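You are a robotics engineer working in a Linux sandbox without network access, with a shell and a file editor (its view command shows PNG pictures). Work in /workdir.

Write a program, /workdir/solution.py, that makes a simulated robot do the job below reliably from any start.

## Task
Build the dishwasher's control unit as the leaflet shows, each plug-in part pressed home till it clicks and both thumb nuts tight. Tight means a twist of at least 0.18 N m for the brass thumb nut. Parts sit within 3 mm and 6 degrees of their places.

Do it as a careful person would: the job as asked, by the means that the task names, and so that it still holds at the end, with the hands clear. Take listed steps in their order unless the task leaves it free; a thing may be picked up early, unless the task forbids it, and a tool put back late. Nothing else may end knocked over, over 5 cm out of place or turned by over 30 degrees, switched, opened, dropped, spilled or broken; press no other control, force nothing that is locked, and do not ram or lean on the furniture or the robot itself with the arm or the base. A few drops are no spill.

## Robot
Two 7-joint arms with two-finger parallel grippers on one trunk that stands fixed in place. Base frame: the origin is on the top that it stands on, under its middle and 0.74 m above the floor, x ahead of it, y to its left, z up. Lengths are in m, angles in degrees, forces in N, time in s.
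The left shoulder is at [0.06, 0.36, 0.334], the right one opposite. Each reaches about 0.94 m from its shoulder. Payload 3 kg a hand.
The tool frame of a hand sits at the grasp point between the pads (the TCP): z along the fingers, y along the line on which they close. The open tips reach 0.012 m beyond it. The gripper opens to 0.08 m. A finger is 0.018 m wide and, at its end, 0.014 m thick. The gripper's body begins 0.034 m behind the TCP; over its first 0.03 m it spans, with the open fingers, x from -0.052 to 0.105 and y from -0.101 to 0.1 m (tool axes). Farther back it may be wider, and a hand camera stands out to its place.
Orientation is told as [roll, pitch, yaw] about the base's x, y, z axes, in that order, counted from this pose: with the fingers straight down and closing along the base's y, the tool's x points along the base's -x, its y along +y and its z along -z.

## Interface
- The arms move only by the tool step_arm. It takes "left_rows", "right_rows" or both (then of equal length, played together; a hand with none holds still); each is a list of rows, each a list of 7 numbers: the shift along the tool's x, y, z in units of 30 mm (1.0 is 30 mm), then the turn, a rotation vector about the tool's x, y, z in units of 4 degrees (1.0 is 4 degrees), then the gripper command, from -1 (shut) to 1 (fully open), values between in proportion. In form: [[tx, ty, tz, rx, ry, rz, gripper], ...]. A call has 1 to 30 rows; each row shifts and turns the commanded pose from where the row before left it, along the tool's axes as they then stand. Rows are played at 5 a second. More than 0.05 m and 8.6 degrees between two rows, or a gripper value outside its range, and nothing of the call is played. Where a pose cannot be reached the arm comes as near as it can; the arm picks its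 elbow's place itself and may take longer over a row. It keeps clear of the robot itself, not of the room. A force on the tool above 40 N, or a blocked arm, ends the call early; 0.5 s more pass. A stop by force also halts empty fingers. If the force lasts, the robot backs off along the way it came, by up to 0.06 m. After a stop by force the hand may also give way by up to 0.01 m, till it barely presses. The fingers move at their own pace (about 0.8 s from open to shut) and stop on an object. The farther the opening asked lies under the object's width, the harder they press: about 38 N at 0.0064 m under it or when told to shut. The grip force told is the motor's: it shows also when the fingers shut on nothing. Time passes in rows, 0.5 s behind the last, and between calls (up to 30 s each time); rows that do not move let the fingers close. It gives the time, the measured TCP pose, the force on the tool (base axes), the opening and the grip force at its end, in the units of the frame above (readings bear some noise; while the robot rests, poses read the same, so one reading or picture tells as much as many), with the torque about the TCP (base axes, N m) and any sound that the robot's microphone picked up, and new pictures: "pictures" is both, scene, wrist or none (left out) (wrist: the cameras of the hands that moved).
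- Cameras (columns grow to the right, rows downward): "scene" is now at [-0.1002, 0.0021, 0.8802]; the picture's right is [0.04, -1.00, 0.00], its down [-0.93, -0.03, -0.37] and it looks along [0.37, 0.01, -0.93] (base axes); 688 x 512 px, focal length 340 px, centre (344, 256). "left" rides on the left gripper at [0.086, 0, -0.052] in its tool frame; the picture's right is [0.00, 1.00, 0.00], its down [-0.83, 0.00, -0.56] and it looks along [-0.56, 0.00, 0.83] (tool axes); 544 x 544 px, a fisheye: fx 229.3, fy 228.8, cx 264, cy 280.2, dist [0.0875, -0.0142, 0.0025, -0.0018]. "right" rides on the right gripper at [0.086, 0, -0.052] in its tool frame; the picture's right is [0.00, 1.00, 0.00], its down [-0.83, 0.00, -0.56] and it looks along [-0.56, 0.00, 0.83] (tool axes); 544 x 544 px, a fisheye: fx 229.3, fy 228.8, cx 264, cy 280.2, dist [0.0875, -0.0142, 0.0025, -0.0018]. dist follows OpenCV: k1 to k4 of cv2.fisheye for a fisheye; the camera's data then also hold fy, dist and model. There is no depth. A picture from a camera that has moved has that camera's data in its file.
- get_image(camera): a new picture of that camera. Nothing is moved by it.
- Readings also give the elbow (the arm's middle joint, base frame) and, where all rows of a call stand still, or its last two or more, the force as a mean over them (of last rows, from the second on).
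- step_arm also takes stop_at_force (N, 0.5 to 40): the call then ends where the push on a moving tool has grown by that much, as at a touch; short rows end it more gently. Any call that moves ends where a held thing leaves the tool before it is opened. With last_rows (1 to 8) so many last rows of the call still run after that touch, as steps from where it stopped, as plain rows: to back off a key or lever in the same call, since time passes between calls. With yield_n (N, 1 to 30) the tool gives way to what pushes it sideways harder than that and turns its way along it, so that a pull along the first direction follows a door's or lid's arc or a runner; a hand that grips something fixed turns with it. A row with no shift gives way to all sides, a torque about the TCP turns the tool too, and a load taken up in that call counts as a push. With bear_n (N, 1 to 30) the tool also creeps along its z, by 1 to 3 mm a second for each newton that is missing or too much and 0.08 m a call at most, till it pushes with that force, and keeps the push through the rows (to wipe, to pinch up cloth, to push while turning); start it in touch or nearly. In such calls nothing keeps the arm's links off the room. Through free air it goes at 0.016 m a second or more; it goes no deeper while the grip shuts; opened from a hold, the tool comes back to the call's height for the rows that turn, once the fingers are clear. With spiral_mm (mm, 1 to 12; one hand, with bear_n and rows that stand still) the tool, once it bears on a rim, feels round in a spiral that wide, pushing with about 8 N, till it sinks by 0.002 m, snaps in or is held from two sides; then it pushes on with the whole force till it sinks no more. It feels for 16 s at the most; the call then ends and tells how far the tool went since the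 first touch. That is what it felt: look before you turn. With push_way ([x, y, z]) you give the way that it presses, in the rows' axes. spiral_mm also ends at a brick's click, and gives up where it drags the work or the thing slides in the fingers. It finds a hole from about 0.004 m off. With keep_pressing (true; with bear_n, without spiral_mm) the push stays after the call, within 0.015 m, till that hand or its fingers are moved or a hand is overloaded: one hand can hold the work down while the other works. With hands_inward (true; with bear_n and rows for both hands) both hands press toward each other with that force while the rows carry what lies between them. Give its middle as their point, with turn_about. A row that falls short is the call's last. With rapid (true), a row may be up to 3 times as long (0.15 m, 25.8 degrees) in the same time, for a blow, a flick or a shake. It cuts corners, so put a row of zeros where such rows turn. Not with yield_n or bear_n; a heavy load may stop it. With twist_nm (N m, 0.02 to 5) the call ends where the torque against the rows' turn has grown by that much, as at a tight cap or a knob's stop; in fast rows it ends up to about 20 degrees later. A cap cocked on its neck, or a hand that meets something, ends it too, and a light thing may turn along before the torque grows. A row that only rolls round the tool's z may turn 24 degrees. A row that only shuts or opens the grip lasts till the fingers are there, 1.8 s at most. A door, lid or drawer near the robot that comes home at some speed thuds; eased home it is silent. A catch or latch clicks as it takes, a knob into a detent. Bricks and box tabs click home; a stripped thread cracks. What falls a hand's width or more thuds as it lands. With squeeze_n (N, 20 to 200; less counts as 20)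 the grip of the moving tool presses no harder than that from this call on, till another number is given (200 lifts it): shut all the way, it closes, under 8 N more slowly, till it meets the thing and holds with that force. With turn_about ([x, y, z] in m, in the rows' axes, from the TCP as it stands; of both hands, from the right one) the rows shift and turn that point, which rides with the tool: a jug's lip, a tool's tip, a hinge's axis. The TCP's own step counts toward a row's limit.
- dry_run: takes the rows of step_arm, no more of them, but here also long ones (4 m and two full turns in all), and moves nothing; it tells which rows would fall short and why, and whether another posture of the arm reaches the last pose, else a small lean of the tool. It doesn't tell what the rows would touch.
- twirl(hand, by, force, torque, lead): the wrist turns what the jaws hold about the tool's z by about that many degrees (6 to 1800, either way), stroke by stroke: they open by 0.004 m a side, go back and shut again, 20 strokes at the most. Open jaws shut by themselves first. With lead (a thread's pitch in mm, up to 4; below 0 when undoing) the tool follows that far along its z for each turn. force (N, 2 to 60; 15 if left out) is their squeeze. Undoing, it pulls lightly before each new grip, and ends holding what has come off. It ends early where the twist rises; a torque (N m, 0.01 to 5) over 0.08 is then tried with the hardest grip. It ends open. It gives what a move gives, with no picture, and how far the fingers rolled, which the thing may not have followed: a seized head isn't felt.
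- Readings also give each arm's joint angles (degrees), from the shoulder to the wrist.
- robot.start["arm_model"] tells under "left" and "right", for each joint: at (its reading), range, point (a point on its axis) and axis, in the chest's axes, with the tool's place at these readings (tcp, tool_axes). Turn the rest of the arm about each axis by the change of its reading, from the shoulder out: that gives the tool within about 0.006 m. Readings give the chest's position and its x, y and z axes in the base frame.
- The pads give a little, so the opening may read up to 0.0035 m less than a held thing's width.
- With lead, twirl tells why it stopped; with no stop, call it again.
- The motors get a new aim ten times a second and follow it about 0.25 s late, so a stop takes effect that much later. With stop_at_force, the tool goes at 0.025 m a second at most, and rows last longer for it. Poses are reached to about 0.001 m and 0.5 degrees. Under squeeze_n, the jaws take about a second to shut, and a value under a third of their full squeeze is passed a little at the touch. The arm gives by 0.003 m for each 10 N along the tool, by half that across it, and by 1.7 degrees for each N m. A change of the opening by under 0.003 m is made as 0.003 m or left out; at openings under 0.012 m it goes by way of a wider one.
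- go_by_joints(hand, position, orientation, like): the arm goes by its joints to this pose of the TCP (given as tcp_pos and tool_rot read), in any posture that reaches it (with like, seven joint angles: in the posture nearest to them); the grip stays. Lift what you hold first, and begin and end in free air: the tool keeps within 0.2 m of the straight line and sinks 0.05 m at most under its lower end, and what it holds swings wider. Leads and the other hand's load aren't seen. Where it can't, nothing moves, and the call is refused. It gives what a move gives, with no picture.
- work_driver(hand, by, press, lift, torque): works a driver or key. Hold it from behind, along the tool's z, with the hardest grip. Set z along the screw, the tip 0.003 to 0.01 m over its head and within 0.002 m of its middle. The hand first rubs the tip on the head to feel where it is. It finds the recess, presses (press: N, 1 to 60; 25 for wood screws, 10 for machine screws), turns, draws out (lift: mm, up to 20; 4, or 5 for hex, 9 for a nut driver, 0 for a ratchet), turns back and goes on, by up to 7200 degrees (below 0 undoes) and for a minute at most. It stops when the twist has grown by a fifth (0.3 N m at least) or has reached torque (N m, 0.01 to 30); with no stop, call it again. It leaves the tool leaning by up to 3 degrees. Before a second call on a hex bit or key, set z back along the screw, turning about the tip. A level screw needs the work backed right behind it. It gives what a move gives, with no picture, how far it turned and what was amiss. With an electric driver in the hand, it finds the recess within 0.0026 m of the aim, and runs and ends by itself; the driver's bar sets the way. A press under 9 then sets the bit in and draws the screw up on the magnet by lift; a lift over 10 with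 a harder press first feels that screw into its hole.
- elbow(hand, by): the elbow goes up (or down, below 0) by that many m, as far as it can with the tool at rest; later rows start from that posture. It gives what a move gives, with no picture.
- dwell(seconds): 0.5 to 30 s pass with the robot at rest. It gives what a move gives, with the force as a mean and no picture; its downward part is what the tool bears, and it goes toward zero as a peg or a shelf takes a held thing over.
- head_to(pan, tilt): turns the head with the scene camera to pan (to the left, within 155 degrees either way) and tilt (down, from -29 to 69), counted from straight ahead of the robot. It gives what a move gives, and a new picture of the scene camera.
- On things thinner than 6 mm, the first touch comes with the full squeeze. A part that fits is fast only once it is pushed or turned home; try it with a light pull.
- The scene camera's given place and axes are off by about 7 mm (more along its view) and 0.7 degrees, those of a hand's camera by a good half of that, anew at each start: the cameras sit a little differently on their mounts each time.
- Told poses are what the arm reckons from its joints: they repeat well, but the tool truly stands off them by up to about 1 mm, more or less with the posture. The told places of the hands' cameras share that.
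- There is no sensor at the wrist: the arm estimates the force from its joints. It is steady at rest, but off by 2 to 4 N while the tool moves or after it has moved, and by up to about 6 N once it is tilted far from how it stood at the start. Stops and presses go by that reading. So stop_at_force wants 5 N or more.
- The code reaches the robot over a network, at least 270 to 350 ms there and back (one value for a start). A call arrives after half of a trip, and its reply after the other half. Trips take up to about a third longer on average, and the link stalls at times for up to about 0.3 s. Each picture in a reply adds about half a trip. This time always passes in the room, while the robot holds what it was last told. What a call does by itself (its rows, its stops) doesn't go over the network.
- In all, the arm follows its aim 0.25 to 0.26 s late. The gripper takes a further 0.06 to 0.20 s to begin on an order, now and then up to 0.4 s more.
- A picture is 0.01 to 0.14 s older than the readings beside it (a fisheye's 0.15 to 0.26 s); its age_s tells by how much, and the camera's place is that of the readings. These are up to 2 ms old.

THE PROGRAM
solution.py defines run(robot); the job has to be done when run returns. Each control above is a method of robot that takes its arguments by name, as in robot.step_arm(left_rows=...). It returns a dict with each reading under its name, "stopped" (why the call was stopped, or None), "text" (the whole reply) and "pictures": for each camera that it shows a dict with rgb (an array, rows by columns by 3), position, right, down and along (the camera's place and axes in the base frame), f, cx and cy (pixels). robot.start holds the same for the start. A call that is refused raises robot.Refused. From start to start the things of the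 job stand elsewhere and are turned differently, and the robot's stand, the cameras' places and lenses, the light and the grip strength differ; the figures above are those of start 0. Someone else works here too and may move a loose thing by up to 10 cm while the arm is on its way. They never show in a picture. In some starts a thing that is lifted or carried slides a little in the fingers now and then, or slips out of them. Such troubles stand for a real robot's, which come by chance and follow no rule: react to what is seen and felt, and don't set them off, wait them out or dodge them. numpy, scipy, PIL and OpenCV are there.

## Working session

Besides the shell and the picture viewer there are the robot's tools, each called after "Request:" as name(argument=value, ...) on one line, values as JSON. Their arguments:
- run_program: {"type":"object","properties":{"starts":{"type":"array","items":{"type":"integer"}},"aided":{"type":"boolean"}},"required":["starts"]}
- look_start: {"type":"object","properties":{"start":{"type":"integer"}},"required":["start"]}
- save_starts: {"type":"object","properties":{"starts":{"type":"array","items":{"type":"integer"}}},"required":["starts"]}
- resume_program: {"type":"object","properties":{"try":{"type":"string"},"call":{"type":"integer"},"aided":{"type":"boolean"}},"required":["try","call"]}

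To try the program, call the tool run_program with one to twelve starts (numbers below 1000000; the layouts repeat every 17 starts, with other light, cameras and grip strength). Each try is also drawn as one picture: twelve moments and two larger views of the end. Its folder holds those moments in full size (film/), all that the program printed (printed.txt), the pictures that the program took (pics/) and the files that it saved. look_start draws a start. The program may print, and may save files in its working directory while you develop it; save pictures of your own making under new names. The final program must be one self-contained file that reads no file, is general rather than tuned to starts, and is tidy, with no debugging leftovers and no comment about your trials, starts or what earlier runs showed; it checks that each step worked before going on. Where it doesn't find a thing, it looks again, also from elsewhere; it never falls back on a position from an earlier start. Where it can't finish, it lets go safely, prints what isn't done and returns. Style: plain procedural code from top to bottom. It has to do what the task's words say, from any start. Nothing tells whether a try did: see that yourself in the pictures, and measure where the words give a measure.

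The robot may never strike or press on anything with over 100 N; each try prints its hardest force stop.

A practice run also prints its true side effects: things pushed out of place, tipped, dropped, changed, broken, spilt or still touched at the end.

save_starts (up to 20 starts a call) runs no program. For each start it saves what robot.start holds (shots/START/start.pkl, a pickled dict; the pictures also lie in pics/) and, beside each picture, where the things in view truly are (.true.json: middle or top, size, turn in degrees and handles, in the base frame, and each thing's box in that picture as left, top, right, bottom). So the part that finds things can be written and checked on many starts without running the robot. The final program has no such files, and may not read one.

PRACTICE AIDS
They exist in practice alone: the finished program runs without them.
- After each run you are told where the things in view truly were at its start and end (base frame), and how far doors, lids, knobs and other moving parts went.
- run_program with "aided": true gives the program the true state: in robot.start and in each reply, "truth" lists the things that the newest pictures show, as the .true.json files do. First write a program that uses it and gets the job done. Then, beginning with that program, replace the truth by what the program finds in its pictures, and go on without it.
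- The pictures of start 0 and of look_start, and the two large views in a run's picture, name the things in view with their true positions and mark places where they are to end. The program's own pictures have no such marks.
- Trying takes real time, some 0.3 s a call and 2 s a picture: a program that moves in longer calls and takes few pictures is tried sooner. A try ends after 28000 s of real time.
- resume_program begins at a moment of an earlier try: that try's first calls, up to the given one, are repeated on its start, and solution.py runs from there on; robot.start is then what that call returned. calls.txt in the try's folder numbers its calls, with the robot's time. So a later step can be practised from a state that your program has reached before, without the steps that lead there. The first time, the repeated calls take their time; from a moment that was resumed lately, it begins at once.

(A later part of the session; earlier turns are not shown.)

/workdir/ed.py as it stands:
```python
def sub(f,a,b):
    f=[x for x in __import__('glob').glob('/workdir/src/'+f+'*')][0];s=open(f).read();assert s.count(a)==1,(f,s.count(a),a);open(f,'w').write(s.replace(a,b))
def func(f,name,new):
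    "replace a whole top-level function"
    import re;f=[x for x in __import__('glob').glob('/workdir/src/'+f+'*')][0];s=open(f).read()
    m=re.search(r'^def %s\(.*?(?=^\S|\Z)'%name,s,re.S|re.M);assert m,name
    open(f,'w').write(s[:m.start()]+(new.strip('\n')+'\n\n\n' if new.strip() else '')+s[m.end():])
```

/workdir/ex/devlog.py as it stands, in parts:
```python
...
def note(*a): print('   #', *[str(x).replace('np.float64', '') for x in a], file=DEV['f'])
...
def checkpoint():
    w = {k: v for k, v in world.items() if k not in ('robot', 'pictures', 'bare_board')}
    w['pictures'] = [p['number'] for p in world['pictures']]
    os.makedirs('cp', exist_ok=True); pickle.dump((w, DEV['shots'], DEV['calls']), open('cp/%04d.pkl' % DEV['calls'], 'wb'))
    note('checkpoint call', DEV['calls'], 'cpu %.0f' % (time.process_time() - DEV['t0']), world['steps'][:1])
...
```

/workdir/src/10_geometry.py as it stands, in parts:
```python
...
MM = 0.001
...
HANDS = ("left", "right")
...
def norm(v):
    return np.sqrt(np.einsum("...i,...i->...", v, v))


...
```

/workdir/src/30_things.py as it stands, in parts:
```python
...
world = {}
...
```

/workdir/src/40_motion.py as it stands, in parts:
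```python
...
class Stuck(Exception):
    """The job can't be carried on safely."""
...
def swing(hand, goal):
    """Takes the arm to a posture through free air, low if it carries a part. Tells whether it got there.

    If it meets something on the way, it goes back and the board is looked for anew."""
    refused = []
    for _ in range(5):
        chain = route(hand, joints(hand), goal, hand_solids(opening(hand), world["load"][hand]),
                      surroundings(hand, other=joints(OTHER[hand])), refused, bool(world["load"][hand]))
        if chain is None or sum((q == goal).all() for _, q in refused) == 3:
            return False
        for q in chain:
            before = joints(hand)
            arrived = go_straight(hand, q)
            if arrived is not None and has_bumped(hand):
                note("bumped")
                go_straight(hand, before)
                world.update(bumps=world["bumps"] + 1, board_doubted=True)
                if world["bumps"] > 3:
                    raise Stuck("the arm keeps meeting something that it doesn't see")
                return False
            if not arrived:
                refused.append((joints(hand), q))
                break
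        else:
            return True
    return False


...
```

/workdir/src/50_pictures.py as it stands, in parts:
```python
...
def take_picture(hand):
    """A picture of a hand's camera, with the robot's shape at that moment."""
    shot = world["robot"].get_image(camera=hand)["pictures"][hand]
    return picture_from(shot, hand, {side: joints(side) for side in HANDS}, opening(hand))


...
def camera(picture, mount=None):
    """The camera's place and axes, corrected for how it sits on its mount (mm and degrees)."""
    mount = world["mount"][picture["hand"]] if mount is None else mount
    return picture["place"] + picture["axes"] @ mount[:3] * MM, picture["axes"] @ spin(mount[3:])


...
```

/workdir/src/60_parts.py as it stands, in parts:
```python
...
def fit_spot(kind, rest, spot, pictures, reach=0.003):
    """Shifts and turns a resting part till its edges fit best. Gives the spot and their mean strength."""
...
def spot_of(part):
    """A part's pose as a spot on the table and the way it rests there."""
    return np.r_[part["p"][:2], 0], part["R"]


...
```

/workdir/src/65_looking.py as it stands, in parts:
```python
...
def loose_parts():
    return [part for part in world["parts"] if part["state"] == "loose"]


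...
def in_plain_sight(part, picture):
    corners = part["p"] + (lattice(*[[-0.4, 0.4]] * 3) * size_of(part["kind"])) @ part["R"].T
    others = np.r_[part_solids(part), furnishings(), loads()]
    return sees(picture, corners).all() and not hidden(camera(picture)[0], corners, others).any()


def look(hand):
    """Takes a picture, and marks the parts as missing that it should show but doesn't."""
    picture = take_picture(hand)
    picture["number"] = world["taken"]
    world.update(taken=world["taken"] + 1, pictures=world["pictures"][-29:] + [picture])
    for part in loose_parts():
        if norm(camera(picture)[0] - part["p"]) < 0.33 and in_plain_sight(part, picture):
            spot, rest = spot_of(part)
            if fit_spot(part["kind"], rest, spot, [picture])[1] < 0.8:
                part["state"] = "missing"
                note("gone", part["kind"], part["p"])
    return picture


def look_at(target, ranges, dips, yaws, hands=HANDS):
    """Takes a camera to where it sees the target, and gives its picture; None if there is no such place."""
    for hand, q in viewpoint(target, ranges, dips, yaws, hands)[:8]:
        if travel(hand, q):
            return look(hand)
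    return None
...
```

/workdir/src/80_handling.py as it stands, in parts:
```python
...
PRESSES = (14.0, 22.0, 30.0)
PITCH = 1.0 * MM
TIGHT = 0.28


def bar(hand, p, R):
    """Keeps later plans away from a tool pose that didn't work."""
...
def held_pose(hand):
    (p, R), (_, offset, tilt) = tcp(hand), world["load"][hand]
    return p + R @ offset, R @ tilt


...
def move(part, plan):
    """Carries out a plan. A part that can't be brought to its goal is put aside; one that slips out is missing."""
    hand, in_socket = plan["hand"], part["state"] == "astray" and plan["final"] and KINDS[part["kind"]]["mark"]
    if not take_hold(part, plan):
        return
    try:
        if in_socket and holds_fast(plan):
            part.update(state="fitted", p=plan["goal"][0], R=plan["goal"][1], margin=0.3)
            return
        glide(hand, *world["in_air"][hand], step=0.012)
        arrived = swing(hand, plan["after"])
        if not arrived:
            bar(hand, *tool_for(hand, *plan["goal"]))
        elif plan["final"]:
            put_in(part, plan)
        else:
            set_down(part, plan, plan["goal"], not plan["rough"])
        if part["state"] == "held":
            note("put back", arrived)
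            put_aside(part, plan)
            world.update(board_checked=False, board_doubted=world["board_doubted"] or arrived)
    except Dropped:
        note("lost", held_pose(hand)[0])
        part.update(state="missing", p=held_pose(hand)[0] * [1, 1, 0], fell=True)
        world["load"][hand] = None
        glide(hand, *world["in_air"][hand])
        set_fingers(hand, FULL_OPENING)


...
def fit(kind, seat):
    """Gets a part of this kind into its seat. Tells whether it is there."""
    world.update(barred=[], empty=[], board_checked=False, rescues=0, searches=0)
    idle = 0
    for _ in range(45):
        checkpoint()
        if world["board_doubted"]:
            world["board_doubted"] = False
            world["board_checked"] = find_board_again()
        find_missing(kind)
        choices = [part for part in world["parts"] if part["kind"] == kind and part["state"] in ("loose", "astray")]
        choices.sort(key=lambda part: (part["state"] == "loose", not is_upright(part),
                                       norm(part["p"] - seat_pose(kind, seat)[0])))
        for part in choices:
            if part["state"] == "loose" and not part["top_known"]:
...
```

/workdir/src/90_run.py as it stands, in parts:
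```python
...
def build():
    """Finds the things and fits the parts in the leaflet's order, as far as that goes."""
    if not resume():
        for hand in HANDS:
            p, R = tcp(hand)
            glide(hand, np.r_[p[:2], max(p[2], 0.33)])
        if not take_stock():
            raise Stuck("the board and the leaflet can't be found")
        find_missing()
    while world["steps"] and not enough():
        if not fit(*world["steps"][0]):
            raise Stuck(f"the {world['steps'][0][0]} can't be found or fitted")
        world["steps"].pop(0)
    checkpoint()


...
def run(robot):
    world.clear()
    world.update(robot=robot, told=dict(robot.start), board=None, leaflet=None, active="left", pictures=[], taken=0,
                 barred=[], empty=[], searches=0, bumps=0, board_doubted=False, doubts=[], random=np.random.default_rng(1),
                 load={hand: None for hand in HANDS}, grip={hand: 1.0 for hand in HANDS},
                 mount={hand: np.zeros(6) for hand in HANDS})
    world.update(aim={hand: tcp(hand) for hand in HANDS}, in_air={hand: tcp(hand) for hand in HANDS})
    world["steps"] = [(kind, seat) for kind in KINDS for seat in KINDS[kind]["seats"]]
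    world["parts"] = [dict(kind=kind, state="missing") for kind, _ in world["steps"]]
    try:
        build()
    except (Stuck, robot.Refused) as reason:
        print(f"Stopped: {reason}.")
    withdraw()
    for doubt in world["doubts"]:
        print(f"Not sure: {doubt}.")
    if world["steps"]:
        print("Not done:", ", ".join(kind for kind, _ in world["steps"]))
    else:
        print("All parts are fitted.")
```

```bash
cd /workdir; cat src/55_board.py src/60_parts.py src/62_astray.py
```

```text
# ---------------------------------------------------------------- finding the board and the leaflet

# Bright dots on the board, in mm: its vias, and the four contacts in each socket.
VIAS = [(13.0, 64.9), (9.4, 58.8), (75.3, 64.5), (57.4, 40.4), (53.9, 25.8), (-64.0, 34.3), (-40.3, 33.7),
        (-28.7, 30.4), (-94.0, 28.4), (-43.2, 20.6), (-19.1, 23.0), (18.1, 23.6), (-47.7, 9.7), (-57.6, 5.7),
        (-96.1, 3.5), (-3.8, 4.8), (57.1, -3.1), (47.8, -7.0), (2.4, -23.1), (39.7, -29.4), (-19.0, -33.1),
        (10.8, -42.5), (3.3, -48.0), (-62.5, -49.5), (46.9, -54.3), (41.5, -57.9), (41.3, -63.0), (44.2, -68.6),
        (97.6, -37.1), (100.0, -50.1), (-74.6, -28.8)]
CONTACTS = {"buzzer": (3.2, 3.4), "capacitor": (4.0, 4.4), "program module": (3.4, 10.8), "small relay": (4.4, 6.9),
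            "heater relay": (6.2, 7.9), "yellow fuse": (2.8, 6.8), "red fuse": (2.8, 6.8),
            "blue jumper": (3.2, 5.4), "white jumper": (3.2, 5.4)}
DOTS = np.array([(u, v, BOARD_TOP / MM) for u, v in VIAS + [
    (u + du, v + dv) for kind, (a, b) in CONTACTS.items() for u, v in KINDS[kind]["seats"]
    for du in (-a, a) for dv in (-b, b)]]) * MM
WORK_AREA = ((-0.26, 0.78), (-0.7, 0.7))


def table_grid(area, step, height):
    xs, ys = np.arange(*area[0], step), np.arange(*area[1], step)
    return lattice(xs, ys, [height]).reshape(len(xs), len(ys), 3)


def sharpness(picture, points):
    """How much a picture counts at these points: more where it is near and looks down steeply."""
    way = camera(picture)[0] - points
    return sees(picture, points) * way[..., 2] / norm(way) ** 3


def green_patch(pictures):
    """Where the green circuit board lies, but for a half turn; None if it isn't seen."""
    step = 3 * MM
    grid = table_grid(WORK_AREA, step, BOARD_TOP)
    colours = np.array([sample(picture["light"], project(picture, grid)) for picture in pictures])
    weights = np.array([sharpness(picture, grid) for picture in pictures])
    green = weighted_median(colours[..., 1] - colours[..., ::2].max(-1), weights) * weights.any(0)
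    green = np.clip(green - np.median(green[green > -0.1]), 0, 0.3).astype(np.float32)
    middle = grid.reshape(-1, 3)[blur(green, 0.06 / step).argmax()] * [1, 1, 0]
    inside = lattice(np.linspace(-0.111, 0.111, 24), np.linspace(-0.076, 0.076, 18), [0])
    border = inside[(abs(inside[:, :2]) > [0.11, 0.075]).any(1)]

    def contrast(spots):
        inner, outer = (sample(green, (spread(spots, border * scale) - grid[0, 0])[..., 1::-1] / step)
                        for scale in ([1, 1, 1], [1.07, 1.11, 1]))
        return (inner - outer).mean(1)

    spots = middle + lattice(np.arange(-0.04, 0.041, 0.005), np.arange(-0.04, 0.041, 0.005), np.arange(0, 180, 3.0))
    spot, score = best_of(contrast, spots[contrast(spots).argmax()], [0.003, 0.003, 1.5], 2)
    return spot if score > 0.07 else None


def find_dots(picture, spot, reach, slack):
    """Matches the board's dots, first as a whole within reach, then each within slack.

    Gives how well they match, which of them were found, and their pixels."""
    step = 0.4 * MM
    grid = table_grid([(-size - 2 * reach - slack, size + 2 * reach + slack) for size in (0.105, 0.075)], step, BOARD_TOP)
    places = spread(spot[None], grid.reshape(-1, 3)).reshape(grid.shape)
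    flat = sample(picture["light"], project(picture, places))[..., 0]
    bright = blur(flat, 2.2) - blur(flat, 4.0)
    capped = np.clip(bright, -0.05, 0.08)
    dots = spread(spot[None], DOTS)[0]
    shown = np.flatnonzero(sees(picture, dots) & ~hidden(camera(picture)[0], dots, opaque_parts()))
    far, near, warps = round(reach / step), round(slack / step) + 1, int(reach / 0.003)
    best, cells = -np.inf, None
    for stretch, twist in 0.012 * lattice(*[np.arange(-warps, warps + 1)] * 2):
        warped = DOTS[shown, :2] @ [[1 + stretch, twist], [-twist, 1 + stretch]]
        centres = np.round((warped - grid[0, 0, :2]) / step).astype(int)
        votes = sum((capped[i - far:i + far + 1, j - far:j + far + 1] for i, j in centres), np.zeros((1, 1)))
        if votes.max() > best:
            best, cells = votes.max(), centres + np.unravel_index(votes.argmax(), votes.shape) - far
    found, points = [], []
    for k, (a, b) in zip(shown, cells):
        w = bright[a - near:a + near + 1, b - near:b + near + 1]
        i, j = np.unravel_index(w.argmax(), w.shape)
        if 0 < min(i, j) and max(i, j) < 2 * near and w[i, j] > 0.03:
            fine = [(v[0] - v[2]) / (2 * (v[0] + v[2] - 2 * v[1]) - 1e-9)
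                    for v in (w[i - 1:i + 2, j], w[i, j - 1:j + 2])]
            found.append(k)
            points.append(grid[a + i - near, b + j - near] + np.r_[fine, 0] * step)
    return best, np.array(found, int), project(picture, spread(spot[None], np.reshape(points, (-1, 3)))[0])


def right_way_round(pictures, spot):
    return max((spot, spot + [0, 0, 180]), key=lambda s: sum(find_dots(p, s, 0.016, 0.001)[0] for p in pictures))


def calibrate(near, far, spot):
    """Finds together where the board lies and how both cameras sit. Tells whether the dots agree."""
    spot = right_way_round(near[::2], spot)
    x = np.r_[world["mount"]["left"], world["mount"]["right"], spot / [MM, MM, 1]]
    for pictures, reach, slack, scale in ((near, 0.018, 0.002, 1.0), (near, 0.006, 0.002, 0.6),
                                          (near + far, 0.01, 0.002, 1.0), (near + far, 0.004, 0.0016, 0.5)):
        matches = [(picture, *find_dots(picture, spot, reach, slack)[1:]) for picture in pictures]
        matches = [match for match in matches if len(match[1]) > 25]

        def misses(x):
            dots = spread(x[None, 12:] * [MM, MM, 1], DOTS)[0]
            return np.concatenate([(project(picture, dots[k], x[6 * HANDS.index(picture["hand"]):][:6]) - pixels).ravel()
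                                   for picture, k, pixels in matches] + [x[:12] * 0.05])

        fit = least_squares(misses, x, loss="cauchy", f_scale=scale, max_nfev=30)
        x, spot = fit.x, fit.x[12:] * [MM, MM, 1]
        world["mount"] = {"left": x[:6], "right": x[6:12]}
    world["board"] = spot
    return np.mean(abs(fit.fun) < 1) > 0.7 and len(fit.fun) > 60 * len(near)


def locate_board(picture, spot, reach=0.005):
    """The board's spot as this one picture shows it near the given one, or None."""
    fewest, yaw = 6 if reach < 0.006 else 10, spot[2]
    for slack in (0.002, 0.0012):
        _, k, pixels = find_dots(picture, spot, reach, slack)
        if len(k) < fewest:
            return None

        def misses(x):
            return np.r_[(project(picture, spread(x[None] * [MM, MM, 1], DOTS[k])[0]) - pixels).ravel(), x[2] - yaw]

        fit = least_squares(misses, spot / [MM, MM, 1], loss="cauchy", f_scale=0.7)
        spot, reach = fit.x * [MM, MM, 1], 0.001
    good = (norm(fit.fun[:-1].reshape(-1, 2)) < 1.3).sum()
    return spot if good >= max(fewest, 0.55 * len(k)) else None


def find_leaflet(pictures):
    """Where the leaflet stands: its white margin has to be brighter than what lies just outside."""
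    length, width = LEAFLET_SIZE
    along, across = np.linspace(0.08, 0.92, 7), np.linspace(-0.44, 0.44, 8)

    def outline(gap):
        flat = [(a * length, s * (width / 2 + gap)) for a in along for s in (-1, 1)]
        flat += [(x, a * width) for a in across for x in (-gap, length + gap)]
        return np.c_[flat, np.zeros(len(flat))] @ turn(1, -LEAFLET_SLOPE).T

    def contrast(spots, gap):
        inner, outer, total = spread(spots, outline(-gap)), spread(spots, outline(gap)), 0
        front = apply(turn(2, spots[:, 2]) @ turn(1, -LEAFLET_SLOPE), UP)
        for picture in pictures:
            grey, a, b = picture["light"][..., 1], project(picture, inner), project(picture, outer)
            facing = np.einsum("ni,ni->n", camera(picture)[0] - spots * [1, 1, 0], front) > 0.05
            rise = np.clip(sample(grey, a) - sample(grey, b), -0.4, 0.4)
            total = total + facing * (rise * sample(open_view(picture), a) * sample(open_view(picture), b)).sum(1)
        return total

    ranges, bearings, yaws = lattice(np.arange(0.3, 0.7, 0.014), np.arange(-70, 70, 1.8), np.arange(-45, 46, 4.5)).T
    spots = np.c_[ranges * np.cos(np.radians(bearings)), ranges * np.sin(np.radians(bearings)), bearings + yaws]
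    rough = [best_of(lambda s: contrast(s, 0.007), spot, [0.006, 0.006, 2], 2)
             for spot in spots[np.argsort(-contrast(spots, 0.016))[:12]]]
    spot, score = best_of(lambda s: contrast(s, 0.003), max(rough, key=lambda r: r[1])[0], [0.002, 0.002, 0.5], 2)
    return spot if score > 15 else None


# ---------------------------------------------------------------- finding the parts

# The ways a part can rest, by which of its axes is upright.
RESTS = {"standing": EYE, "lying": turn(1, 90), "on edge": turn(0, 90)}
SPLIT = np.array([[1, -1, 0], [0, -1, 1], [1 / 3, 1 / 3, 1 / 3]]).T


def any_rest(kind):
    return ["standing"] if kind == "guard" else list(RESTS)[:2 if KINDS[kind]["round"] else 3]


def outline(kind, eyes):
    """Short stretches of a body's edges in its own frame, as seen from each eye.

    Gives their middles, their half lengths as vectors and whether they are in sight."""
    half = size_of(kind) / 2
    if KINDS[kind]["round"]:
        bearing = np.arctan2(eyes[:, 1:2], eyes[:, :1])
        grazing = np.arccos(np.minimum(half[0] / np.maximum(norm(eyes[:, :2]), 1e-6), 1))[:, None]
        rim, side = np.tile(np.arange(12) * np.pi / 6, 2), np.repeat([-1, 1], 3)
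        angle = bearing + np.c_[np.broadcast_to(rim, (len(eyes), 24)), side * grazing]
        level = np.r_[np.repeat([-1, 1], 12), np.tile([-2 / 3, 0, 2 / 3], 2)]
        radial = np.stack([np.cos(angle), np.sin(angle), 0 * angle], -1)
        stretch = np.cross(UP, radial) * half[0] * np.pi / 12
        stretch[:, 24:] = UP * half[2] / 3
        shown = (level[:24] * eyes[:, 2:] > half[2]) | (np.cos(rim) > np.cos(grazing))
        return radial * half[0] + level[:, None] * half[2] * UP, stretch, np.c_[shown, np.tile(grazing > 0, 6)]
    edges = [(np.roll([t, a, b], i), EYE[i]) for i in range(3) for a in (-1, 1) for b in (-1, 1) for t in (-0.6, 0, 0.6)]
    middles, ways = np.array(edges).transpose(1, 0, 2)
    shown = ((middles * eyes[:, None] > half) & (abs(middles) == 1)).any(-1)
    return middles * half, ways * half * 0.3, shown


def edge_evidence(kind, p, R, picture, blur_px=1.0):
    """For each pose: how strongly the picture shows the part's edges, summed and as a mean."""
    eye = camera(picture)[0]
    middles, stretches, shown = outline(kind, np.einsum("nji,nj->ni", R, eye - p))
    keep = shown.any(0)
    middles = p[:, None] + middles[..., keep, :] @ R.transpose(0, 2, 1)
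    centre = project(picture, middles)
    along = project(picture, middles + stretches[..., keep, :] @ R.transpose(0, 2, 1)) - centre
    length = norm(along) + 1e-6
    across = along[..., ::-1] * [blur_px, -blur_px] / length[..., None]
    rise = sum(sample(picture["light"], centre + t * along + across) - sample(picture["light"], centre + t * along - across)
               for t in (-0.5, 0.5)) / 2
    weight = shown[:, keep] * length * sample(open_view(picture), centre)
    total = (np.log1p(norm(rise) / 0.12) * weight).sum(1)
    return total, weight.sum(1)


def tint(picture, p, R, half):
    """The colour of what fills this box, against the table round it (log of the ratio)."""
    inside = p + (lattice(*[[-0.6, 0, 0.6]] * 3) * half) @ R.T
    ring = p * [1, 1, 0] + apply(turn(2, np.arange(0, 360, 9)), [norm(half) + 0.016, 0, 0])
    inside, ring = inside[sees(picture, inside)], ring[sees(picture, ring)]
    if len(inside) < 14 or len(ring) < 10:
        return None
    body, table = (sample(picture["light"], project(picture, points)) for points in (inside, ring))
    return np.median(body @ SPLIT, 0) - np.median(table @ SPLIT, 0)


def edge_map(pictures, grid):
    """Sharp edges on which the pictures agree in this level, as vectors of twice their angle."""
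    total, weights = 0, 0
    for picture in pictures:
        flat = sample(picture["light"], project(picture, grid))
        fine = blur(flat, 0.7) - blur(flat, 3)
        gx, gy = (cv2.Sobel(fine, -1, *way, scale=1 / 8) for way in ((0, 1), (1, 0)))
        xx, xy, yy = (np.einsum("ijk,ijk->ij", a, b) for a, b in ((gx, gx), (gx, gy), (gy, gy)))
        weight = cv2.resize(sharpness(picture, grid[::3, ::3]), xx.shape[::-1])
        total, weights = total + np.dstack([xx - yy, 2 * xy]) * (weight / (xx + yy + 0.03 ** 2))[..., None], weights + weight
    return (total / (weights[..., None] + 1.5)).astype(np.float32)


def likely_spots(kind, rest, pictures, area, maps):
    """The spots where the outline of the part's upper face shows best, each with how well."""
    step = 2 * MM
    half = abs(RESTS[rest]) @ size_of(kind) / 2
    upright_round = KINDS[kind]["round"] and rest == "standing"
    level = round(half[2] * (1 if KINDS[kind]["round"] and not upright_round else 2) / 0.004) * 0.004
    grid = table_grid(area, step, level)
    if level not in maps:
        maps[level] = edge_map(pictures, grid)
    edges = maps[level]
    angles = np.repeat([0, 90, 180, 270], 4) + np.tile([-33, -11, 11, 33], 4)
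    rim = apply(turn(2, angles), [1, 0, 0])
    if not upright_round:
        angles, rim = np.repeat([0, 90, 180, 270], 4), rim / abs(rim).max(1)[:, None]
    best, yaws = np.zeros(edges.shape[:2], np.float32), np.zeros(edges.shape[:2])
    for yaw in [0] if upright_round else range(0, 180, 12):
        sides = np.zeros((4,) + best.shape, np.float32)
        for k, (point, angle) in enumerate(zip(rim * half @ turn(2, yaw).T / step, np.radians(2 * (angles + yaw)))):
            across = edges @ np.float32([np.cos(angle), np.sin(angle)])
            sides[k // 4] += cv2.warpAffine(across, np.array([[1, 0, -point[1]], [0, 1, -point[0]]]), best.shape[::-1])
        score = np.sqrt(np.maximum(sides / 4, 0)).mean(0) ** 2
        yaws[score > best], best = yaw, np.maximum(best, score)
    peaks = (best == cv2.dilate(best, np.ones((11, 11)))) & (best > 0.08)
    spots = np.c_[grid[peaks][:, :2], yaws[peaks], best[peaks]][np.argsort(-best[peaks])]
    return spots[distances(np.c_[spots[:, :2], 0 * spots[:, 0]] + 0.005 * UP, np.r_[STAND, furnishings()]).min(1) > 0.002]


def resting(kind, rest, spots):
    """The poses of a part that rests on the table in this way at each spot."""
    height = extent(kind, rest)[2] / 2 + PLATE[2] * (kind == "guard")
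    return np.c_[spots[:, :2], np.full(len(spots), height)], turn(2, spots[:, 2]) @ rest


def clearest(pictures, p, count):
    weights = np.array([sharpness(picture, p[None])[0] for picture in pictures])
    return [pictures[i] for i in np.argsort(-weights)[:count] if weights[i] > 0.25 * weights.max()]


def tint_miss(kind, tints):
    """How far colours are from the part's, in units of its usual scatter."""
    usual = np.array(KINDS[kind]["tint"])
    scatter = np.r_[np.full(2, 0.07 + 0.16 * norm(usual[:2])), 0.65 if KINDS[kind]["round"] else 0.4]
    return norm((tints - usual) / scatter)


def colour_miss(kind, p, R, pictures):
    tints = [t for t in (tint(picture, p, R, size_of(kind) / 2) for picture in pictures) if t is not None]
    return tint_miss(kind, np.median(tints, 0)) if tints else 9.0


def fit_spot(kind, rest, spot, pictures, reach=0.003):
    """Shifts and turns a resting part till its edges fit best. Gives the spot and their mean strength."""
    def strength(spots, blur_px=1.0):
        sums, lengths = np.sum([edge_evidence(kind, *resting(kind, rest, spots), picture, blur_px)
                                for picture in pictures], 0)
        return sums / (lengths + 5)

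    turning = 0 if KINDS[kind]["round"] and abs(rest[2, 2]) > 0.5 else 1
    shifts = np.arange(-reach, reach + 1e-6, 0.0015)
    spots = spot + lattice(shifts, shifts, np.arange(-8, 9, 4) if turning else [0])
    return best_of(strength, spots[strength(spots, 1.6).argmax()], [0.0006, 0.0006, 2 * turning], 3)


def top_evidence(kind, p, R, picture, others):
    """How well the picture shows the place of the part's top, and how much it looks like the top (0 to 1)."""
    mark, half = KINDS[kind]["mark"], size_of(kind) / 2
    rows = np.linspace(-0.4, 0.4, 5) * half[0] * (not mark["proud"] and not KINDS[kind]["round"])
    on, left, right = (p + lattice(rows, np.multiply(places, MM), [half[2] + mark["proud"] * MM]) @ R.T for places in (
        np.r_[mark["on"], np.negative(mark["on"])], mark["off"], np.negative(mark["off"])))
    eye = camera(picture)[0]
    way = eye - on.mean(0)
    quality = (0.7 if mark["proud"] else way @ R[:, 2] / norm(way)) / norm(way)
    body = placed(shape_of(kind)[:1 if mark["proud"] else 0], p, R)
    if not sees(picture, on).all() or hidden(eye, on, np.r_[others, body]).any():
        return 0.0, 0.0
    shifts = np.array([-1, 0, 1])[:, None, None] * MM * R[:, 1]
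    on, left, right = (sample(picture["light"], project(picture, points + shifts)).mean(1) @ mark["gain"]
                       for points in (on, left, right))
    return np.clip((quality - 1.7) / 2, 0, 1), mark["base"] + (on - np.maximum(left, right)).max()


def spot_of(part):
    """A part's pose as a spot on the table and the way it rests there."""
    return np.r_[part["p"][:2], 0], part["R"]


def sightings(kinds, rests, pictures, area):
    """Where parts of these kinds seem to be, the best first, as (merit, kind, p, R)."""
    found, maps = [], {}
    for kind in kinds:
        for rest in rests(kind):
            for *spot, match in likely_spots(kind, rest, pictures, area, maps)[:90 if kind == "capacitor" else 20]:
                (p,), (R,) = resting(kind, RESTS[rest], np.array([spot]))
                best = clearest(pictures, p, 6)
                miss = colour_miss(kind, p, R, best)
                if miss < 4 and match + 0.1 * (kind == "capacitor") > 0.2 + 0.04 * miss:
                    spot, strength = fit_spot(kind, RESTS[rest], np.array(spot), best[:4], 0.0045)
                    (p,), (R,) = resting(kind, RESTS[rest], spot[None])
                    found.append((match + 0.4 * strength - 0.1 * miss + 0.2 * (kind == "capacitor"), kind, p, R))
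    return sorted(found, key=lambda sighting: -sighting[0])


def proved_empty(places):
    """Whether the fingers have twice shut on nothing at these places."""
    return (norm(places[..., None, :] - np.reshape(world["empty"], (-1, 3))) < 0.018).sum(-1) >= 2


def is_wanted(kind, p, R):
    """Whether a part of this kind is missing, and nothing speaks against its being at this place."""
    return (any(part["kind"] == kind for part in missing_parts()) and not proved_empty(p)
            and clearance(placed(shape_of(kind, 0), p, R), np.r_[part_solids(), furnishings()]) > -0.007)


def adopt(found, since):
    """Gives the clear sightings to the parts that are missing."""
    for merit, kind, p, R in found:
        if merit > 0.88 and is_wanted(kind, p, R):
            part = min((part for part in missing_parts() if part["kind"] == kind),
                       key=lambda part: norm(part.get("p", p + UP) - p))
            part.update(state="loose", p=p, R=R, margin=3.0, top_known=KINDS[kind]["mark"] is None, since=since,
                        sought=False, fell=False)
            part.setdefault("home", p)
            note("found", kind, p, R[:, 2].round(1), round(merit, 2))


def look_alikes(kind, R):
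    """The ways a part may rest that are hard to tell from this one, which comes first."""
    yaw = heading(R[:, abs(R[2]).argmin()] if not KINDS[kind]["round"] else R[:, 2])
    yaws = np.arange(0, 180, 20 if KINDS[kind]["round"] and abs(R[2, 2]) > 0.7 else 90) + yaw
    ways = [R]
    for rest in (turn(2, yaw) @ RESTS[name] for name in any_rest(kind) for yaw in yaws):
        same = [abs(rest.T @ way).diagonal()[2 * KINDS[kind]["round"]:].min() > 0.99 for way in ways]
        if abs(extent(kind, rest)[2] - extent(kind, R)[2]) < 0.005 and not any(same):
            ways.append(rest)
    return ways


def read_top(part, pictures):
    """Settles how the part rests and which way its top points, as far as the pictures tell.

    Gives the possible poses, the likeliest first."""
    kind, (spot, believed) = part["kind"], spot_of(part)
    near = [picture for picture in pictures if norm(camera(picture)[0] - part["p"]) < 0.3]
    near = clearest(near, part["p"], 6) if near else []
    others, options = np.r_[part_solids(part), furnishings()], []
    for rest in look_alikes(kind, believed):
        fitted, strength = fit_spot(kind, rest, spot, near or clearest(pictures, part["p"], 4))
        alone = [resting(kind, rest, fit_spot(kind, rest, fitted, [picture], 0.0015)[0][None]) for picture in near]
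        (p,), (R,) = resting(kind, rest, fitted[None])
        merit = 2.5 * strength - 0.3 * (abs(p[2] - part["p"][2]) > 0.0003)
        for flip in (EYE, turn(1, 180)):
            seen, likeness = np.reshape([top_evidence(kind, q[0], S[0] @ flip, picture, others)
                                         for picture, (q, S) in zip(near, alone)], (-1, 2)).T
            marked = seen @ (likeness.clip(0, 1) - 0.5)
            options.append(dict(score=merit + marked, marked=marked, seen=seen.sum(), p=p, R=R @ flip))
    options.sort(key=lambda option: -option["score"])
    best = options[0]
    rival = next(option for option in options if abs(option["R"].T @ best["R"]).diagonal().min() < 0.8
                 and not KINDS[kind]["round"] or option["R"][:, 2] @ best["R"][:, 2] < 0.8)
    part.update(p=best["p"], R=best["R"], top_known=best["marked"] > 0.3 and best["score"] - rival["score"] > 0.35)
    return options


# ---------------------------------------------------------------- finding a part that fell on the board

CHANGE_STEP = 1.0 * MM
CHANGE_GRID = table_grid(((-0.25, 0.25), (-0.2, 0.2)), CHANGE_STEP, RIM_TOP)


def change_map(kind, old, new):
    """Where a picture shows something of this kind's colour that the old one of the bare board didn't.

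    Gives that (0 to 1) and whether it can be told, as an image in the level of the sockets' rims."""
    views, known = [], 1
    for picture, board, parts in ((old, *world["at_first"]), (new, world["board"], opaque_parts())):
        places = spread(board[None], CHANGE_GRID.reshape(-1, 3)).reshape(CHANGE_GRID.shape)
        views.append(blur(sample(picture["light"], project(picture, places)), 1.0) @ SPLIT.astype(np.float32))
        coarse = places[1::2, 1::2]
        free = ~hidden(camera(picture)[0], coarse.reshape(-1, 3), swollen(parts, 0.002))
        free = free.reshape(coarse.shape[:2]) & sees(picture, coarse)
        known = known * cv2.resize(free.astype(np.float32), places.shape[1::-1])
    before, after = views
    before += np.median((after - before)[known > 0.5], 0)
    change = np.min([norm((after - np.roll(before, shift, (0, 1))) * [1, 1, 0.6])
                     for shift in lattice([-1, 0, 1], [-1, 0, 1])], 0)
    table = (known > 0.5) & (abs(CHANGE_GRID[..., :2]) > [0.15, 0.09]).any(-1)
    alike = np.exp(-tint_miss(kind, after - np.median(after[table], 0)) ** 2 / 18)
    return np.dstack([np.clip(change / 0.15 - 0.5, 0, 1) * alike * known, known]).astype(np.float32)


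def newness(changes, points):
    """How far the pictures agree that something new is at these points."""
    p, R = flat_pose(world["board"])
    total = 0
    for picture, change in changes:
        eye = camera(picture)[0]
        level = eye + (points - eye) * (eye[2] - RIM_TOP) / np.maximum(eye[2] - points[..., 2:], 0.02)
        total = total + sample(change, ((level - p) @ R - CHANGE_GRID[0, 0])[..., 1::-1] / CHANGE_STEP)
    return total[..., 0] / (total[..., 1] + 1)


def stray_pose(kind, changes):
    """The pose of a part that lies anyhow on or against the board, and how well it fits the pictures."""
    inside = lattice(*[[-0.36, 0, 0.36]] * 3) * size_of(kind) * (0.8 if KINDS[kind]["round"] else 1)
    places = on_board(lattice(np.arange(-0.17, 0.17, 0.004), np.arange(-0.115, 0.115, 0.004), np.arange(0.01, 0.11, 0.004)))
    places = places[~proved_empty(places)]
    places = places[np.argsort(-newness(changes, places))[:3000]]
    ball = lattice(*[[-1, 0, 1]] * 3) * 0.3 * size_of(kind).mean()
    middle = places[newness(changes, places[:, None] + ball).mean(1).argmax()]
    pictures = clearest([picture for picture, _ in changes], middle, 7)
    others = np.r_[TABLE, part_solids(), placed(BOARD[[0, 2, 3]], *flat_pose(world["board"]))]

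    def merit(p, R, blur_px):
        sums, lengths = np.sum([edge_evidence(kind, p, R, picture, blur_px) for picture in pictures], 0)
        points = p[:, None] + inside @ R.transpose(0, 2, 1)
        sunk = np.maximum(-distances(points.reshape(-1, 3), swollen(others, 0.002)).min(1), 0)
        return sums / (lengths + 5) + 2 * newness(changes, points).mean(1) - 800 * sunk.reshape(len(p), -1).mean(1)

    random, best = np.random.default_rng(1), []
    p, R = middle + random.normal(size=(6000, 3)) * 0.004, Rotation.random(6000, random_state=1).as_matrix()
    p[:1500], R[:1500] = p[:1500], turn(2, random.uniform(0, 360, 1500)) @ np.tile(list(RESTS.values()), (500, 1, 1))
    for spread_, kept, blur_px in ((1, 60, 2.5), (0.6, 30, 2), (0.4, 20, 1.5), (0.25, 10, 1), (0.12, 5, 1), (0, 1, 1)):
        merits = merit(p, R, blur_px)
        best = np.argsort(-merits)[:kept]
        noise = random.normal(size=(2, 2400, 3)) * spread_ * (np.arange(2400) >= kept)[:, None]
        p, R = np.resize(p[best], (2400, 3)) + 0.003 * noise[0], spin(10 * noise[1]) @ np.resize(R[best], (2400, 3, 3))
    return p[0], R[0], merits.max(), newness(changes, p[0] + inside @ R[0].T).mean()
```

```bash
cd /workdir; cat src/70_planning.py; cat ed.py; nproc
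```

```text
# ---------------------------------------------------------------- planning grasps

HOVER = 0.065
TILTS = [0, -12, 12, -24, 24, -33, -42, 38, 47, 55, 64]
PAD = lattice(np.linspace(-8, 8, 9), [0], np.linspace(-5, 11, 9)) * MM


def is_upright(part):
    return part["R"][2, 2] > 0.7 or (KINDS[part["kind"]]["mark"] is None and part["R"][2, 2] < -0.7)


def grips(kind, rest, tipping, straight, spacing):
    """Ways to hold a part that rests as given, with the fingers closing along y, at heights spacing mm apart.

    The part is to be tipped about y by that angle before it is set down.
    Gives their costs and the tool's poses from the part's middle."""
    half = extent(kind, rest) / 2
    if tipping:
        ways = lattice(np.array([-35, -32, -29]) + 90 * (tipping < 0), np.arange(-18, 19, 1.5), np.arange(-6, 30))
    else:
        ways = lattice([0] if straight else TILTS, [0] if straight and KINDS[kind]["round"] else [0, -5, 5, -9, 9],
                       half[2] / MM + np.arange(-9, 12, spacing))
    p, R = np.c_[ways[:, 1], 0 * ways[:, 1], ways[:, 2]] * MM, tool(0, ways[:, 0])
    hand, tipped = hand_solids(2 * half[1]), turn(1, tipping)
    over_table = np.minimum(lowest(placed(hand, p, R)) + half[2],
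                            lowest(placed(hand, p @ tipped.T, tipped @ R)) + (abs(tipped) @ half)[2])
    pads, face, astride = p[:, None] + PAD @ R.transpose(0, 2, 1), half.copy(), True
    if KINDS[kind]["round"] and abs(rest[1, 2]) < 0.7:
        across = 0 if abs(rest[2, 2]) > 0.7 else 2
        face[across] = 0.005
        reach = pads[..., across] * (abs(pads) <= face + 1e-5).all(-1)
        astride = (reach.min(1) < -0.0015) & (reach.max(1) > 0.0015)
    touching = (abs(pads) <= face + 1e-5).all(-1)
    cover = touching.mean(1) / np.minimum(face[::2] / 0.009, 1).prod()
    middle = (pads * touching[..., None]).sum(1) / np.maximum(touching.sum(1), 1)[:, None]
    cost = 4 * np.maximum(0.8 - cover, 0) + 300 * np.maximum(0.003 - over_table, 0)
    cost += 20 * abs(p[:, 0]) if tipping else 80 * abs(p[:, 0]) + 80 * abs(middle[:, 0]) + abs(ways[:, 0]) / 16
    cost += 3 * (half[2] - p[:, 2])
    good = np.flatnonzero((cover > 0.25) & (over_table > 0.0012) & astride)
    good = good[clearance(placed(PALM, p[good], R[good]), placed(shape_of(kind), np.zeros(3), rest)) > 0.003]
    good = good[np.argsort(cost[good])[:8 if tipping else None]]
    return cost[good], p[good], R[good]


def askew(kind, rest):
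    """By how many degrees the part's faces stand off the pads."""
    along = abs(rest[1])
    return np.degrees(np.arccos(min(1, max(along[2], norm(along[:2]) if KINDS[kind]["round"] else along.max()))))


def crowding(shape, p, R, fixed, wanted):
    """The cost of the hand's standing at each pose, for how near it comes to things."""
    near = fixed[1:][distances(p[::len(p) // 50 + 1], fixed[1:]).min(0) < 0.2]
    gaps = np.concatenate([clearance(placed(shape, p[i:i + 500], R[i:i + 500]), near) for i in range(0, len(p), 500)])
    return 3 * np.maximum(1 - gaps / wanted, 0) ** 2 + 1000 * (gaps < 0)


def stretch(hand, p, R):
    """A rough cost of tool poses, for how near to the shoulder or how far from it the wrist would be."""
    distance = norm(p - WRIST[2] * R[..., 2] - SHOULDER[hand])
    return 25 * np.maximum(0.36 - distance, 0) + 15 * np.maximum(distance - 0.72, 0)


def is_barred(hand, p, R):
    return any(hand == h and norm(p - q) < 0.012 and norm(spin_of(R.T @ S)) < 14 for h, q, S in world["barred"])


def way_in(hand, p, R, shape, fixed, rise, upward=False):
    """How the tool gets straight down to a pose: the cost, and the posture to start from; or None."""
    best_low = None if is_barred(hand, p, R) else stance(hand, p, R, fixed)
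    slants = [UP] if upward else [UP, -R[:, 2], UP - R[:, 0] * [1, 1, 0], UP + R[:, 0] * [1, 1, 0]]
    for extra, way in enumerate(slants if best_low else []):
        line = p + np.linspace(0, rise, 9)[:, None] * way / max(way[2], 0.5)
        gaps = clearance(placed(shape, line, R), fixed[1:])
        if gaps.min() > 0 and gaps[-1] > 0.008:
            low, high = best_low, stance(hand, line[-1], R, fixed, best_low[0])
            if high is None:
                high = stance(hand, line[-1], R, fixed)
                low = high and stance(hand, p, R, fixed, high[0])
            if low:
                return (low[1] + high[1]) / 3 + 0.3 * extra, high[0]
    return None


def closings(part, rough):
    """The ways the fingers can close on a part: how it rests in the grip's frame, and that frame's yaws.

    Only a rough grip may be askew or on a jumper's loop."""
    if KINDS[part["kind"]]["round"] and abs(part["R"][2, 2]) > 0.97:
        return [(turn(0, 180 * (part["R"][2, 2] < 0)), np.arange(0, 360, 15))]
    level = 2 if KINDS[part["kind"]]["round"] else abs(part["R"][2]).argmin()
    yaws = heading(part["R"][:, level]) + np.arange(0, 360, 15 if rough and part["kind"] != "guard" else 90)
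    ways = [(turn(2, -yaw) @ part["R"], np.array([yaw])) for yaw in yaws]
    return [way for way in ways if rough or KINDS[part["kind"]]["mark"] is not LOOP or abs(way[0][1, 2]) < 0.7]


def endings(hand, p, R, cost, shape, fixed, rise):
    """The first few of these poses that the tool can be lowered to, as (cost, index, posture above it)."""
    order = np.argsort(cost + stretch(hand, p, R))[:40]
    ways = ((j, way_in(hand, p[j], R[j], shape, fixed, rise, True)) for j in order if cost[j] < 100)
    return list(itertools.islice(((cost[j] + way[0], j, way[1]) for j, way in ways if way), 10))


def transfers(part, tipping, goals, final, rough=False):
    """Plans for moving a part to one of the goals, the best first.

    goals(rest) gives rows of x, y, z, yaw and cost for the part as it rests in the grip's frame."""
    kind, plans, bound = part["kind"], [], 100
    for rest, yaws in closings(part, rough):
        width, ending = extent(kind, rest)[1], turn(1, tipping) @ rest
        width += 0.016 * abs(rest[1, 2]) * (KINDS[kind]["mark"] is LOOP)
        onto_side = rest[2, 2] < -0.7 and abs(ending[2, 0]) > 0.7
        if tipping and not (is_upright(dict(part, R=ending)) or onto_side):
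            continue
        straight = final and (KINDS[kind]["round"] or kind == "guard")
        costs, offsets, tilts = grips(kind, rest, tipping, straight, 3.0 if rough else 1.5)
        if not len(costs):
            continue
        costs = costs + askew(kind, rest) / 12
        targets = goals(ending)
        if not len(targets):
            continue
        grip, yaw = lattice(np.arange(len(costs)), np.arange(len(yaws))).T
        p, R = part["p"] + apply(turn(2, yaws[yaw]), offsets[grip]), turn(2, yaws[yaw]) @ tilts[grip]
        turned = turn(2, targets[:, 3]) @ turn(1, tipping)
        end_p, end_R = targets[:, :3] + np.einsum("tij,gj->gti", turned, offsets), turned @ tilts[:, None]
        gaps = np.minimum(width + np.array([0.016, 0.008]), FULL_OPENING)
        letting_go = hand_solids(width + (0.004 if final else 0.01))
        for hand in sorted(HANDS, key=lambda hand: stretch(hand, p, R).min()):
            if stretch(hand, p, R).min() > 3.5 + 2 * (not plans) or stretch(hand, end_p, end_R).min() > 6:
                continue
            fixed = surroundings(hand, skip=part)
            taking = np.array([crowding(hand_solids(gap), p, R, fixed, 0.008) for gap in gaps]) + [[0], [0.8]]
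            guess, room, ends = costs[grip] + taking.min(0) + stretch(hand, p, R), None, {}
            if final:
                room = crowding(letting_go, end_p.reshape(-1, 3), end_R.reshape(-1, 3, 3), fixed, 0.004)
                room = room.reshape(len(costs), -1) + targets[:, 4]
                guess += (room + stretch(hand, end_p, end_R)).min(1)[grip]
            tries = collections.Counter()
            for i in np.argsort(guess):
                if guess[i] > bound or tries.total() > 80:
                    break
                g, gap, attitude = grip[i], gaps[taking[:, i].argmin()], R[i].round(2).tobytes()
                if tries[attitude] == 2:
                    continue
                tries[attitude] += 1
                down = way_in(hand, p[i], R[i], hand_solids(gap), fixed, HOVER)
                if down and g not in ends:
                    cost = room[g] if final else crowding(letting_go, end_p[g], end_R[g], fixed, 0.02) + targets[:, 4]
                    ends[g] = endings(hand, end_p[g], end_R[g], cost, letting_go, fixed, rise_for(kind, final))
                for cost, j, q in ends[g] if down else []:
                    total = costs[g] + taking[:, i].min() + down[0] + cost + abs(q - down[1]).max() / 250
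                    total += 0.3 * (hand != world["active"])
                    bound = min(bound, total - (0.3 if final else 0.6))
                    plans.append(dict(
                        cost=total, hand=hand, width=width, gap=gap, final=final, rough=rough, grasp=(p[i], R[i]), before=down[1],
                        load=(kind, -tilts[g].T @ offsets[g], tilts[g].T @ rest), after=q,
                        goal=(targets[j, :3], turn(2, targets[j, 3]) @ ending)))
    return sorted(plans, key=lambda plan: plan["cost"])


def rise_for(kind, final):
    """How far above its goal a part is brought before it is lowered."""
    on_stud = final and kind in ("spacer", "guard", "thumb nut")
    return STUD_TOP + 0.022 - LEVELS.get(kind, BOARD_TOP) if on_stud else HOVER


def plan_fitting(part, seat):
    kind = part["kind"]
    p, _ = seat_pose(kind, seat)

    def goals(rest):
        yaws = np.arange(0, 360, 15) if KINDS[kind]["round"] else np.array([0, 180]) - heading(rest[:, 0])
        return np.array([[*p, world["board"][2] + yaw, 0] for yaw in yaws])

    return next(iter(transfers(part, 0, goals, True)), None) if is_upright(part) else None


def free_spots(part, seat):
    """Places between the things on the table with room for a part, each with its cost."""
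    corners = on_board(lattice([-0.14, 0.14], [-0.085, 0.085], [0]))
    sheet = spread(world["leaflet"][None], lattice([0, 0.15], [-0.2, 0.2], [0]))[0]
    known = np.r_[corners, sheet, list(SHOULDER.values()), [other["home"] for other in world["parts"] if "home" in other]]
    hull = cv2.convexHull(known[:, :2].astype(np.float32))
    spots = np.r_[[part["p"] * [1, 1, 0]], table_grid(WORK_AREA, 0.025, 0).reshape(-1, 3)]
    spots = spots[[cv2.pointPolygonTest(hull, (float(x), float(y)), True) > -0.01 for x, y, _ in spots]]
    room = distances(spots + 0.01 * UP, np.r_[STAND, furnishings(), part_solids(part)]).min(1)
    spots, room = spots[room > 0.038], room[room > 0.038]
    cost = 2 * norm(spots - part["p"]) + 2 * norm(spots - corners.mean(0)) + 25 * np.maximum(0.075 - room, 0)
    cost += 15 * np.maximum(0.16 - distances(spots + 0.05 * UP, STAND).min(1), 0)
    above_seat = seat_pose(part["kind"], seat)[0] + 0.08 * UP
    cost += np.min([stretch(hand, spots + 0.08 * UP, DOWNWARD) + stretch(hand, above_seat, DOWNWARD)
                    for hand in HANDS], 0)
    order = np.argsort(cost)[:150]
    return spots[order], cost[order] - cost.min(initial=99)


def table_goals(part, seat, whim=0):
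    """The function that gives the goals on the table for a part, as transfers takes it.

    whim blurs their costs, so that other goals than the most obvious come up."""
    spots, costs = free_spots(part, seat)
    i, yaw = lattice(np.arange(len(spots)), ALL_YAWS).T
    costs = costs[i] / (1 + whim) + whim * world["random"].random(len(i))

    def goals(rest):
        return np.c_[resting(part["kind"], rest, spots[i])[0], yaw, costs]

    return goals


def plan_staging(part, seat, depth, whim=0):
    """A plan that sets the part down where it can be fitted from, in at most depth such moves.

    Its entry "onward" is the cost of the moves that follow."""
    goals, found = table_goals(part, seat, whim), []
    for tippings in ([0],) if is_upright(part) else ([90, -90], [0])[:depth]:
        plans = sorted((plan for tipping in tippings for plan in transfers(part, tipping, goals, False)),
                       key=lambda plan: plan["cost"])
        tried = []
        for plan in plans:
            p, R = plan["goal"]
            if len(tried) == 5 + whim or any(norm(p - q) < 0.04 and norm(spin_of(R.T @ S)) < 40 for q, S in tried):
                continue
            tried.append((p, R))
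            was, part["p"], part["R"] = (part["p"], part["R"]), p, R
            onward = plan_fitting(part, seat) if is_upright(part) else depth > 1 and plan_staging(part, seat, depth - 1)
            part["p"], part["R"] = was
            if onward:
                found.append(dict(plan, onward=onward["cost"] + onward.get("onward", -2) + 2))
                if onward["cost"] < 3.5 or len(found) == 3:
                    break
        if found and min(plan["cost"] + plan["onward"] for plan in found) < 12:
            break
    return min(found, key=lambda plan: plan["cost"] + plan["onward"], default=None)


def plan_shifting(part, seat):
    """A plan that takes the part, gripped in any way, to another place with room round it."""
    def goals(rest):
        rows = everywhere(rest)
        return rows[norm(rows[:, :2] - part["p"][:2]) > 0.05]

    everywhere = table_goals(part, seat, 1)
    return next(iter(transfers(part, 0, goals, False, True)), None)


def plan_move(part, seat):
    """The next move for a part: to its seat if that goes well enough, else to a better place on the table."""
    direct = plan_fitting(part, seat)
    if direct and direct["cost"] < 4.5:
        return direct
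    staged = plan_staging(part, seat, 2)
    if direct and not (staged and staged["onward"] < direct["cost"] - 2):
        return direct
    return staged or plan_staging(part, seat, 2, 4) or plan_staging(part, seat, 2, 10) or plan_shifting(part, seat)


def sub(f,a,b):
    f=[x for x in __import__('glob').glob('/workdir/src/'+f+'*')][0];s=open(f).read();assert s.count(a)==1,(f,s.count(a),a);open(f,'w').write(s.replace(a,b))
def func(f,name,new):
    "replace a whole top-level function"
    import re;f=[x for x in __import__('glob').glob('/workdir/src/'+f+'*')][0];s=open(f).read()
    m=re.search(r'^def %s\(.*?(?=^\S|\Z)'%name,s,re.S|re.M);assert m,name
    open(f,'w').write(s[:m.start()]+(new.strip('\n')+'\n\n\n' if new.strip() else '')+s[m.end():])
2
```

```bash
cd /workdir; rm -rf src_021; cp -r src src_021
cat > fix1.py <<'EOF'
from ed import *
func('65','look','''
def look(hand):
    """Takes a picture, and marks the parts as missing that it should show but doesn't.

    A part that was missed twice at one place and found there again is left for the fingers to feel."""
    picture = take_picture(hand)
    picture["number"] = world["taken"]
    world.update(taken=world["taken"] + 1, pictures=world["pictures"][-29:] + [picture])
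    for part in loose_parts():
        misses = sum(norm(part["p"] - place) < 0.012 for place in world["missed"])
        if misses < 2 and norm(camera(picture)[0] - part["p"]) < 0.33 and in_plain_sight(part, picture):
            spot, rest = spot_of(part)
            if fit_spot(part["kind"], rest, spot, [picture])[1] < 0.8:
                print(f"The {part['kind']} isn't where it was; looking for it.")
                part["state"] = "missing"
                world["missed"].append(part["p"])
                note("gone", part["kind"], part["p"])
    return picture
''')
sub('80','PITCH = 1.0 * MM\nTIGHT = 0.28\n','PITCH = 1.0 * MM\nTIGHT = 0.28\nMOST_MOVES = 45\nMOST_SECONDS = 1300\n')
sub('80','''    world.update(barred=[], empty=[], board_checked=False, rescues=0, searches=0)
    idle = 0
    for _ in range(45):
        checkpoint()
''','''    world.update(barred=[], empty=[], missed=[], board_checked=False, rescues=0, searches=0)
    idle, deadline = 0, world["told"]["time_s"] + MOST_SECONDS
    for _ in range(MOST_MOVES):
        checkpoint()
        if world["told"]["time_s"] > deadline:
            break
''')
sub('80','''        note("lost", held_pose(hand)[0])
''','''        note("lost", held_pose(hand)[0])
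        print(f"The {part['kind']} slipped out of the fingers; looking for it.")
''')
sub('80','''            note("put back", arrived)
''','''            note("put back", arrived)
            print(f"The {part['kind']} didn't get to its place; putting it aside for another try.")
''')
sub('40','''                note("bumped")
''','''                print("The arm met something on its way; going back.")
''')
sub('90','''                 barred=[], empty=[], searches=0, bumps=0, board_doubted=False, doubts=[], random=np.random.default_rng(1),
                 load={hand: None for hand in HANDS}, grip={hand: 1.0 for hand in HANDS},
                 mount={hand: np.zeros(6) for hand in HANDS})
''','''                 barred=[], empty=[], missed=[], searches=0, bumps=0, board_doubted=False, doubts=[],
                 random=np.random.default_rng(1), load={hand: None for hand in HANDS},
                 grip={hand: 1.0 for hand in HANDS}, mount={hand: np.zeros(6) for hand in HANDS})
''')
sub('90','''        if not fit(*world["steps"][0]):
            raise Stuck(f"the {world['steps'][0][0]} can't be found or fitted")
        world["steps"].pop(0)
''','''        kind, seat = world["steps"][0]
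        if not fit(kind, seat):
            raise Stuck(f"the {kind} can't be found or fitted")
        print(f"Fitted the {kind} at {world['told']['time_s']:.0f} s.")
        world["steps"].pop(0)
''')
EOF
python3 fix1.py
awk 'length>120{print FILENAME": "FNR": "$0}' src/*.py | grep -v "note("
```

```text
src/55_board.py: 56:     grid = table_grid([(-size - 2 * reach - slack, size + 2 * reach + slack) for size in (0.105, 0.075)], step, BOARD_TOP)
src/55_board.py: 98:             return np.concatenate([(project(picture, dots[k], x[6 * HANDS.index(picture["hand"]):][:6]) - pixels).ravel()
src/60_parts.py: 28:     edges = [(np.roll([t, a, b], i), EYE[i]) for i in range(3) for a in (-1, 1) for b in (-1, 1) for t in (-0.6, 0, 0.6)]
src/60_parts.py: 44:     rise = sum(sample(picture["light"], centre + t * along + across) - sample(picture["light"], centre + t * along - across)
src/60_parts.py: 71:         total, weights = total + np.dstack([xx - yy, 2 * xy]) * (weight / (xx + yy + 0.03 ** 2))[..., None], weights + weight
src/60_parts.py: 99:     return spots[distances(np.c_[spots[:, :2], 0 * spots[:, 0]] + 0.005 * UP, np.r_[STAND, furnishings()]).min(1) > 0.002]
src/62_astray.py: 42:     places = on_board(lattice(np.arange(-0.17, 0.17, 0.004), np.arange(-0.115, 0.115, 0.004), np.arange(0.01, 0.11, 0.004)))
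src/70_planning.py: 156:                         cost=total, hand=hand, width=width, gap=gap, final=final, rough=rough, grasp=(p[i], R[i]), before=down[1],
src/70_planning.py: 183:     known = np.r_[corners, sheet, list(SHOULDER.values()), [other["home"] for other in world["parts"] if "home" in other]]
src/80_handling.py: 57:     if not route(hand, plan["before"], plan["after"], carried, surroundings(hand, part)) or not travel(hand, plan["before"]):
```

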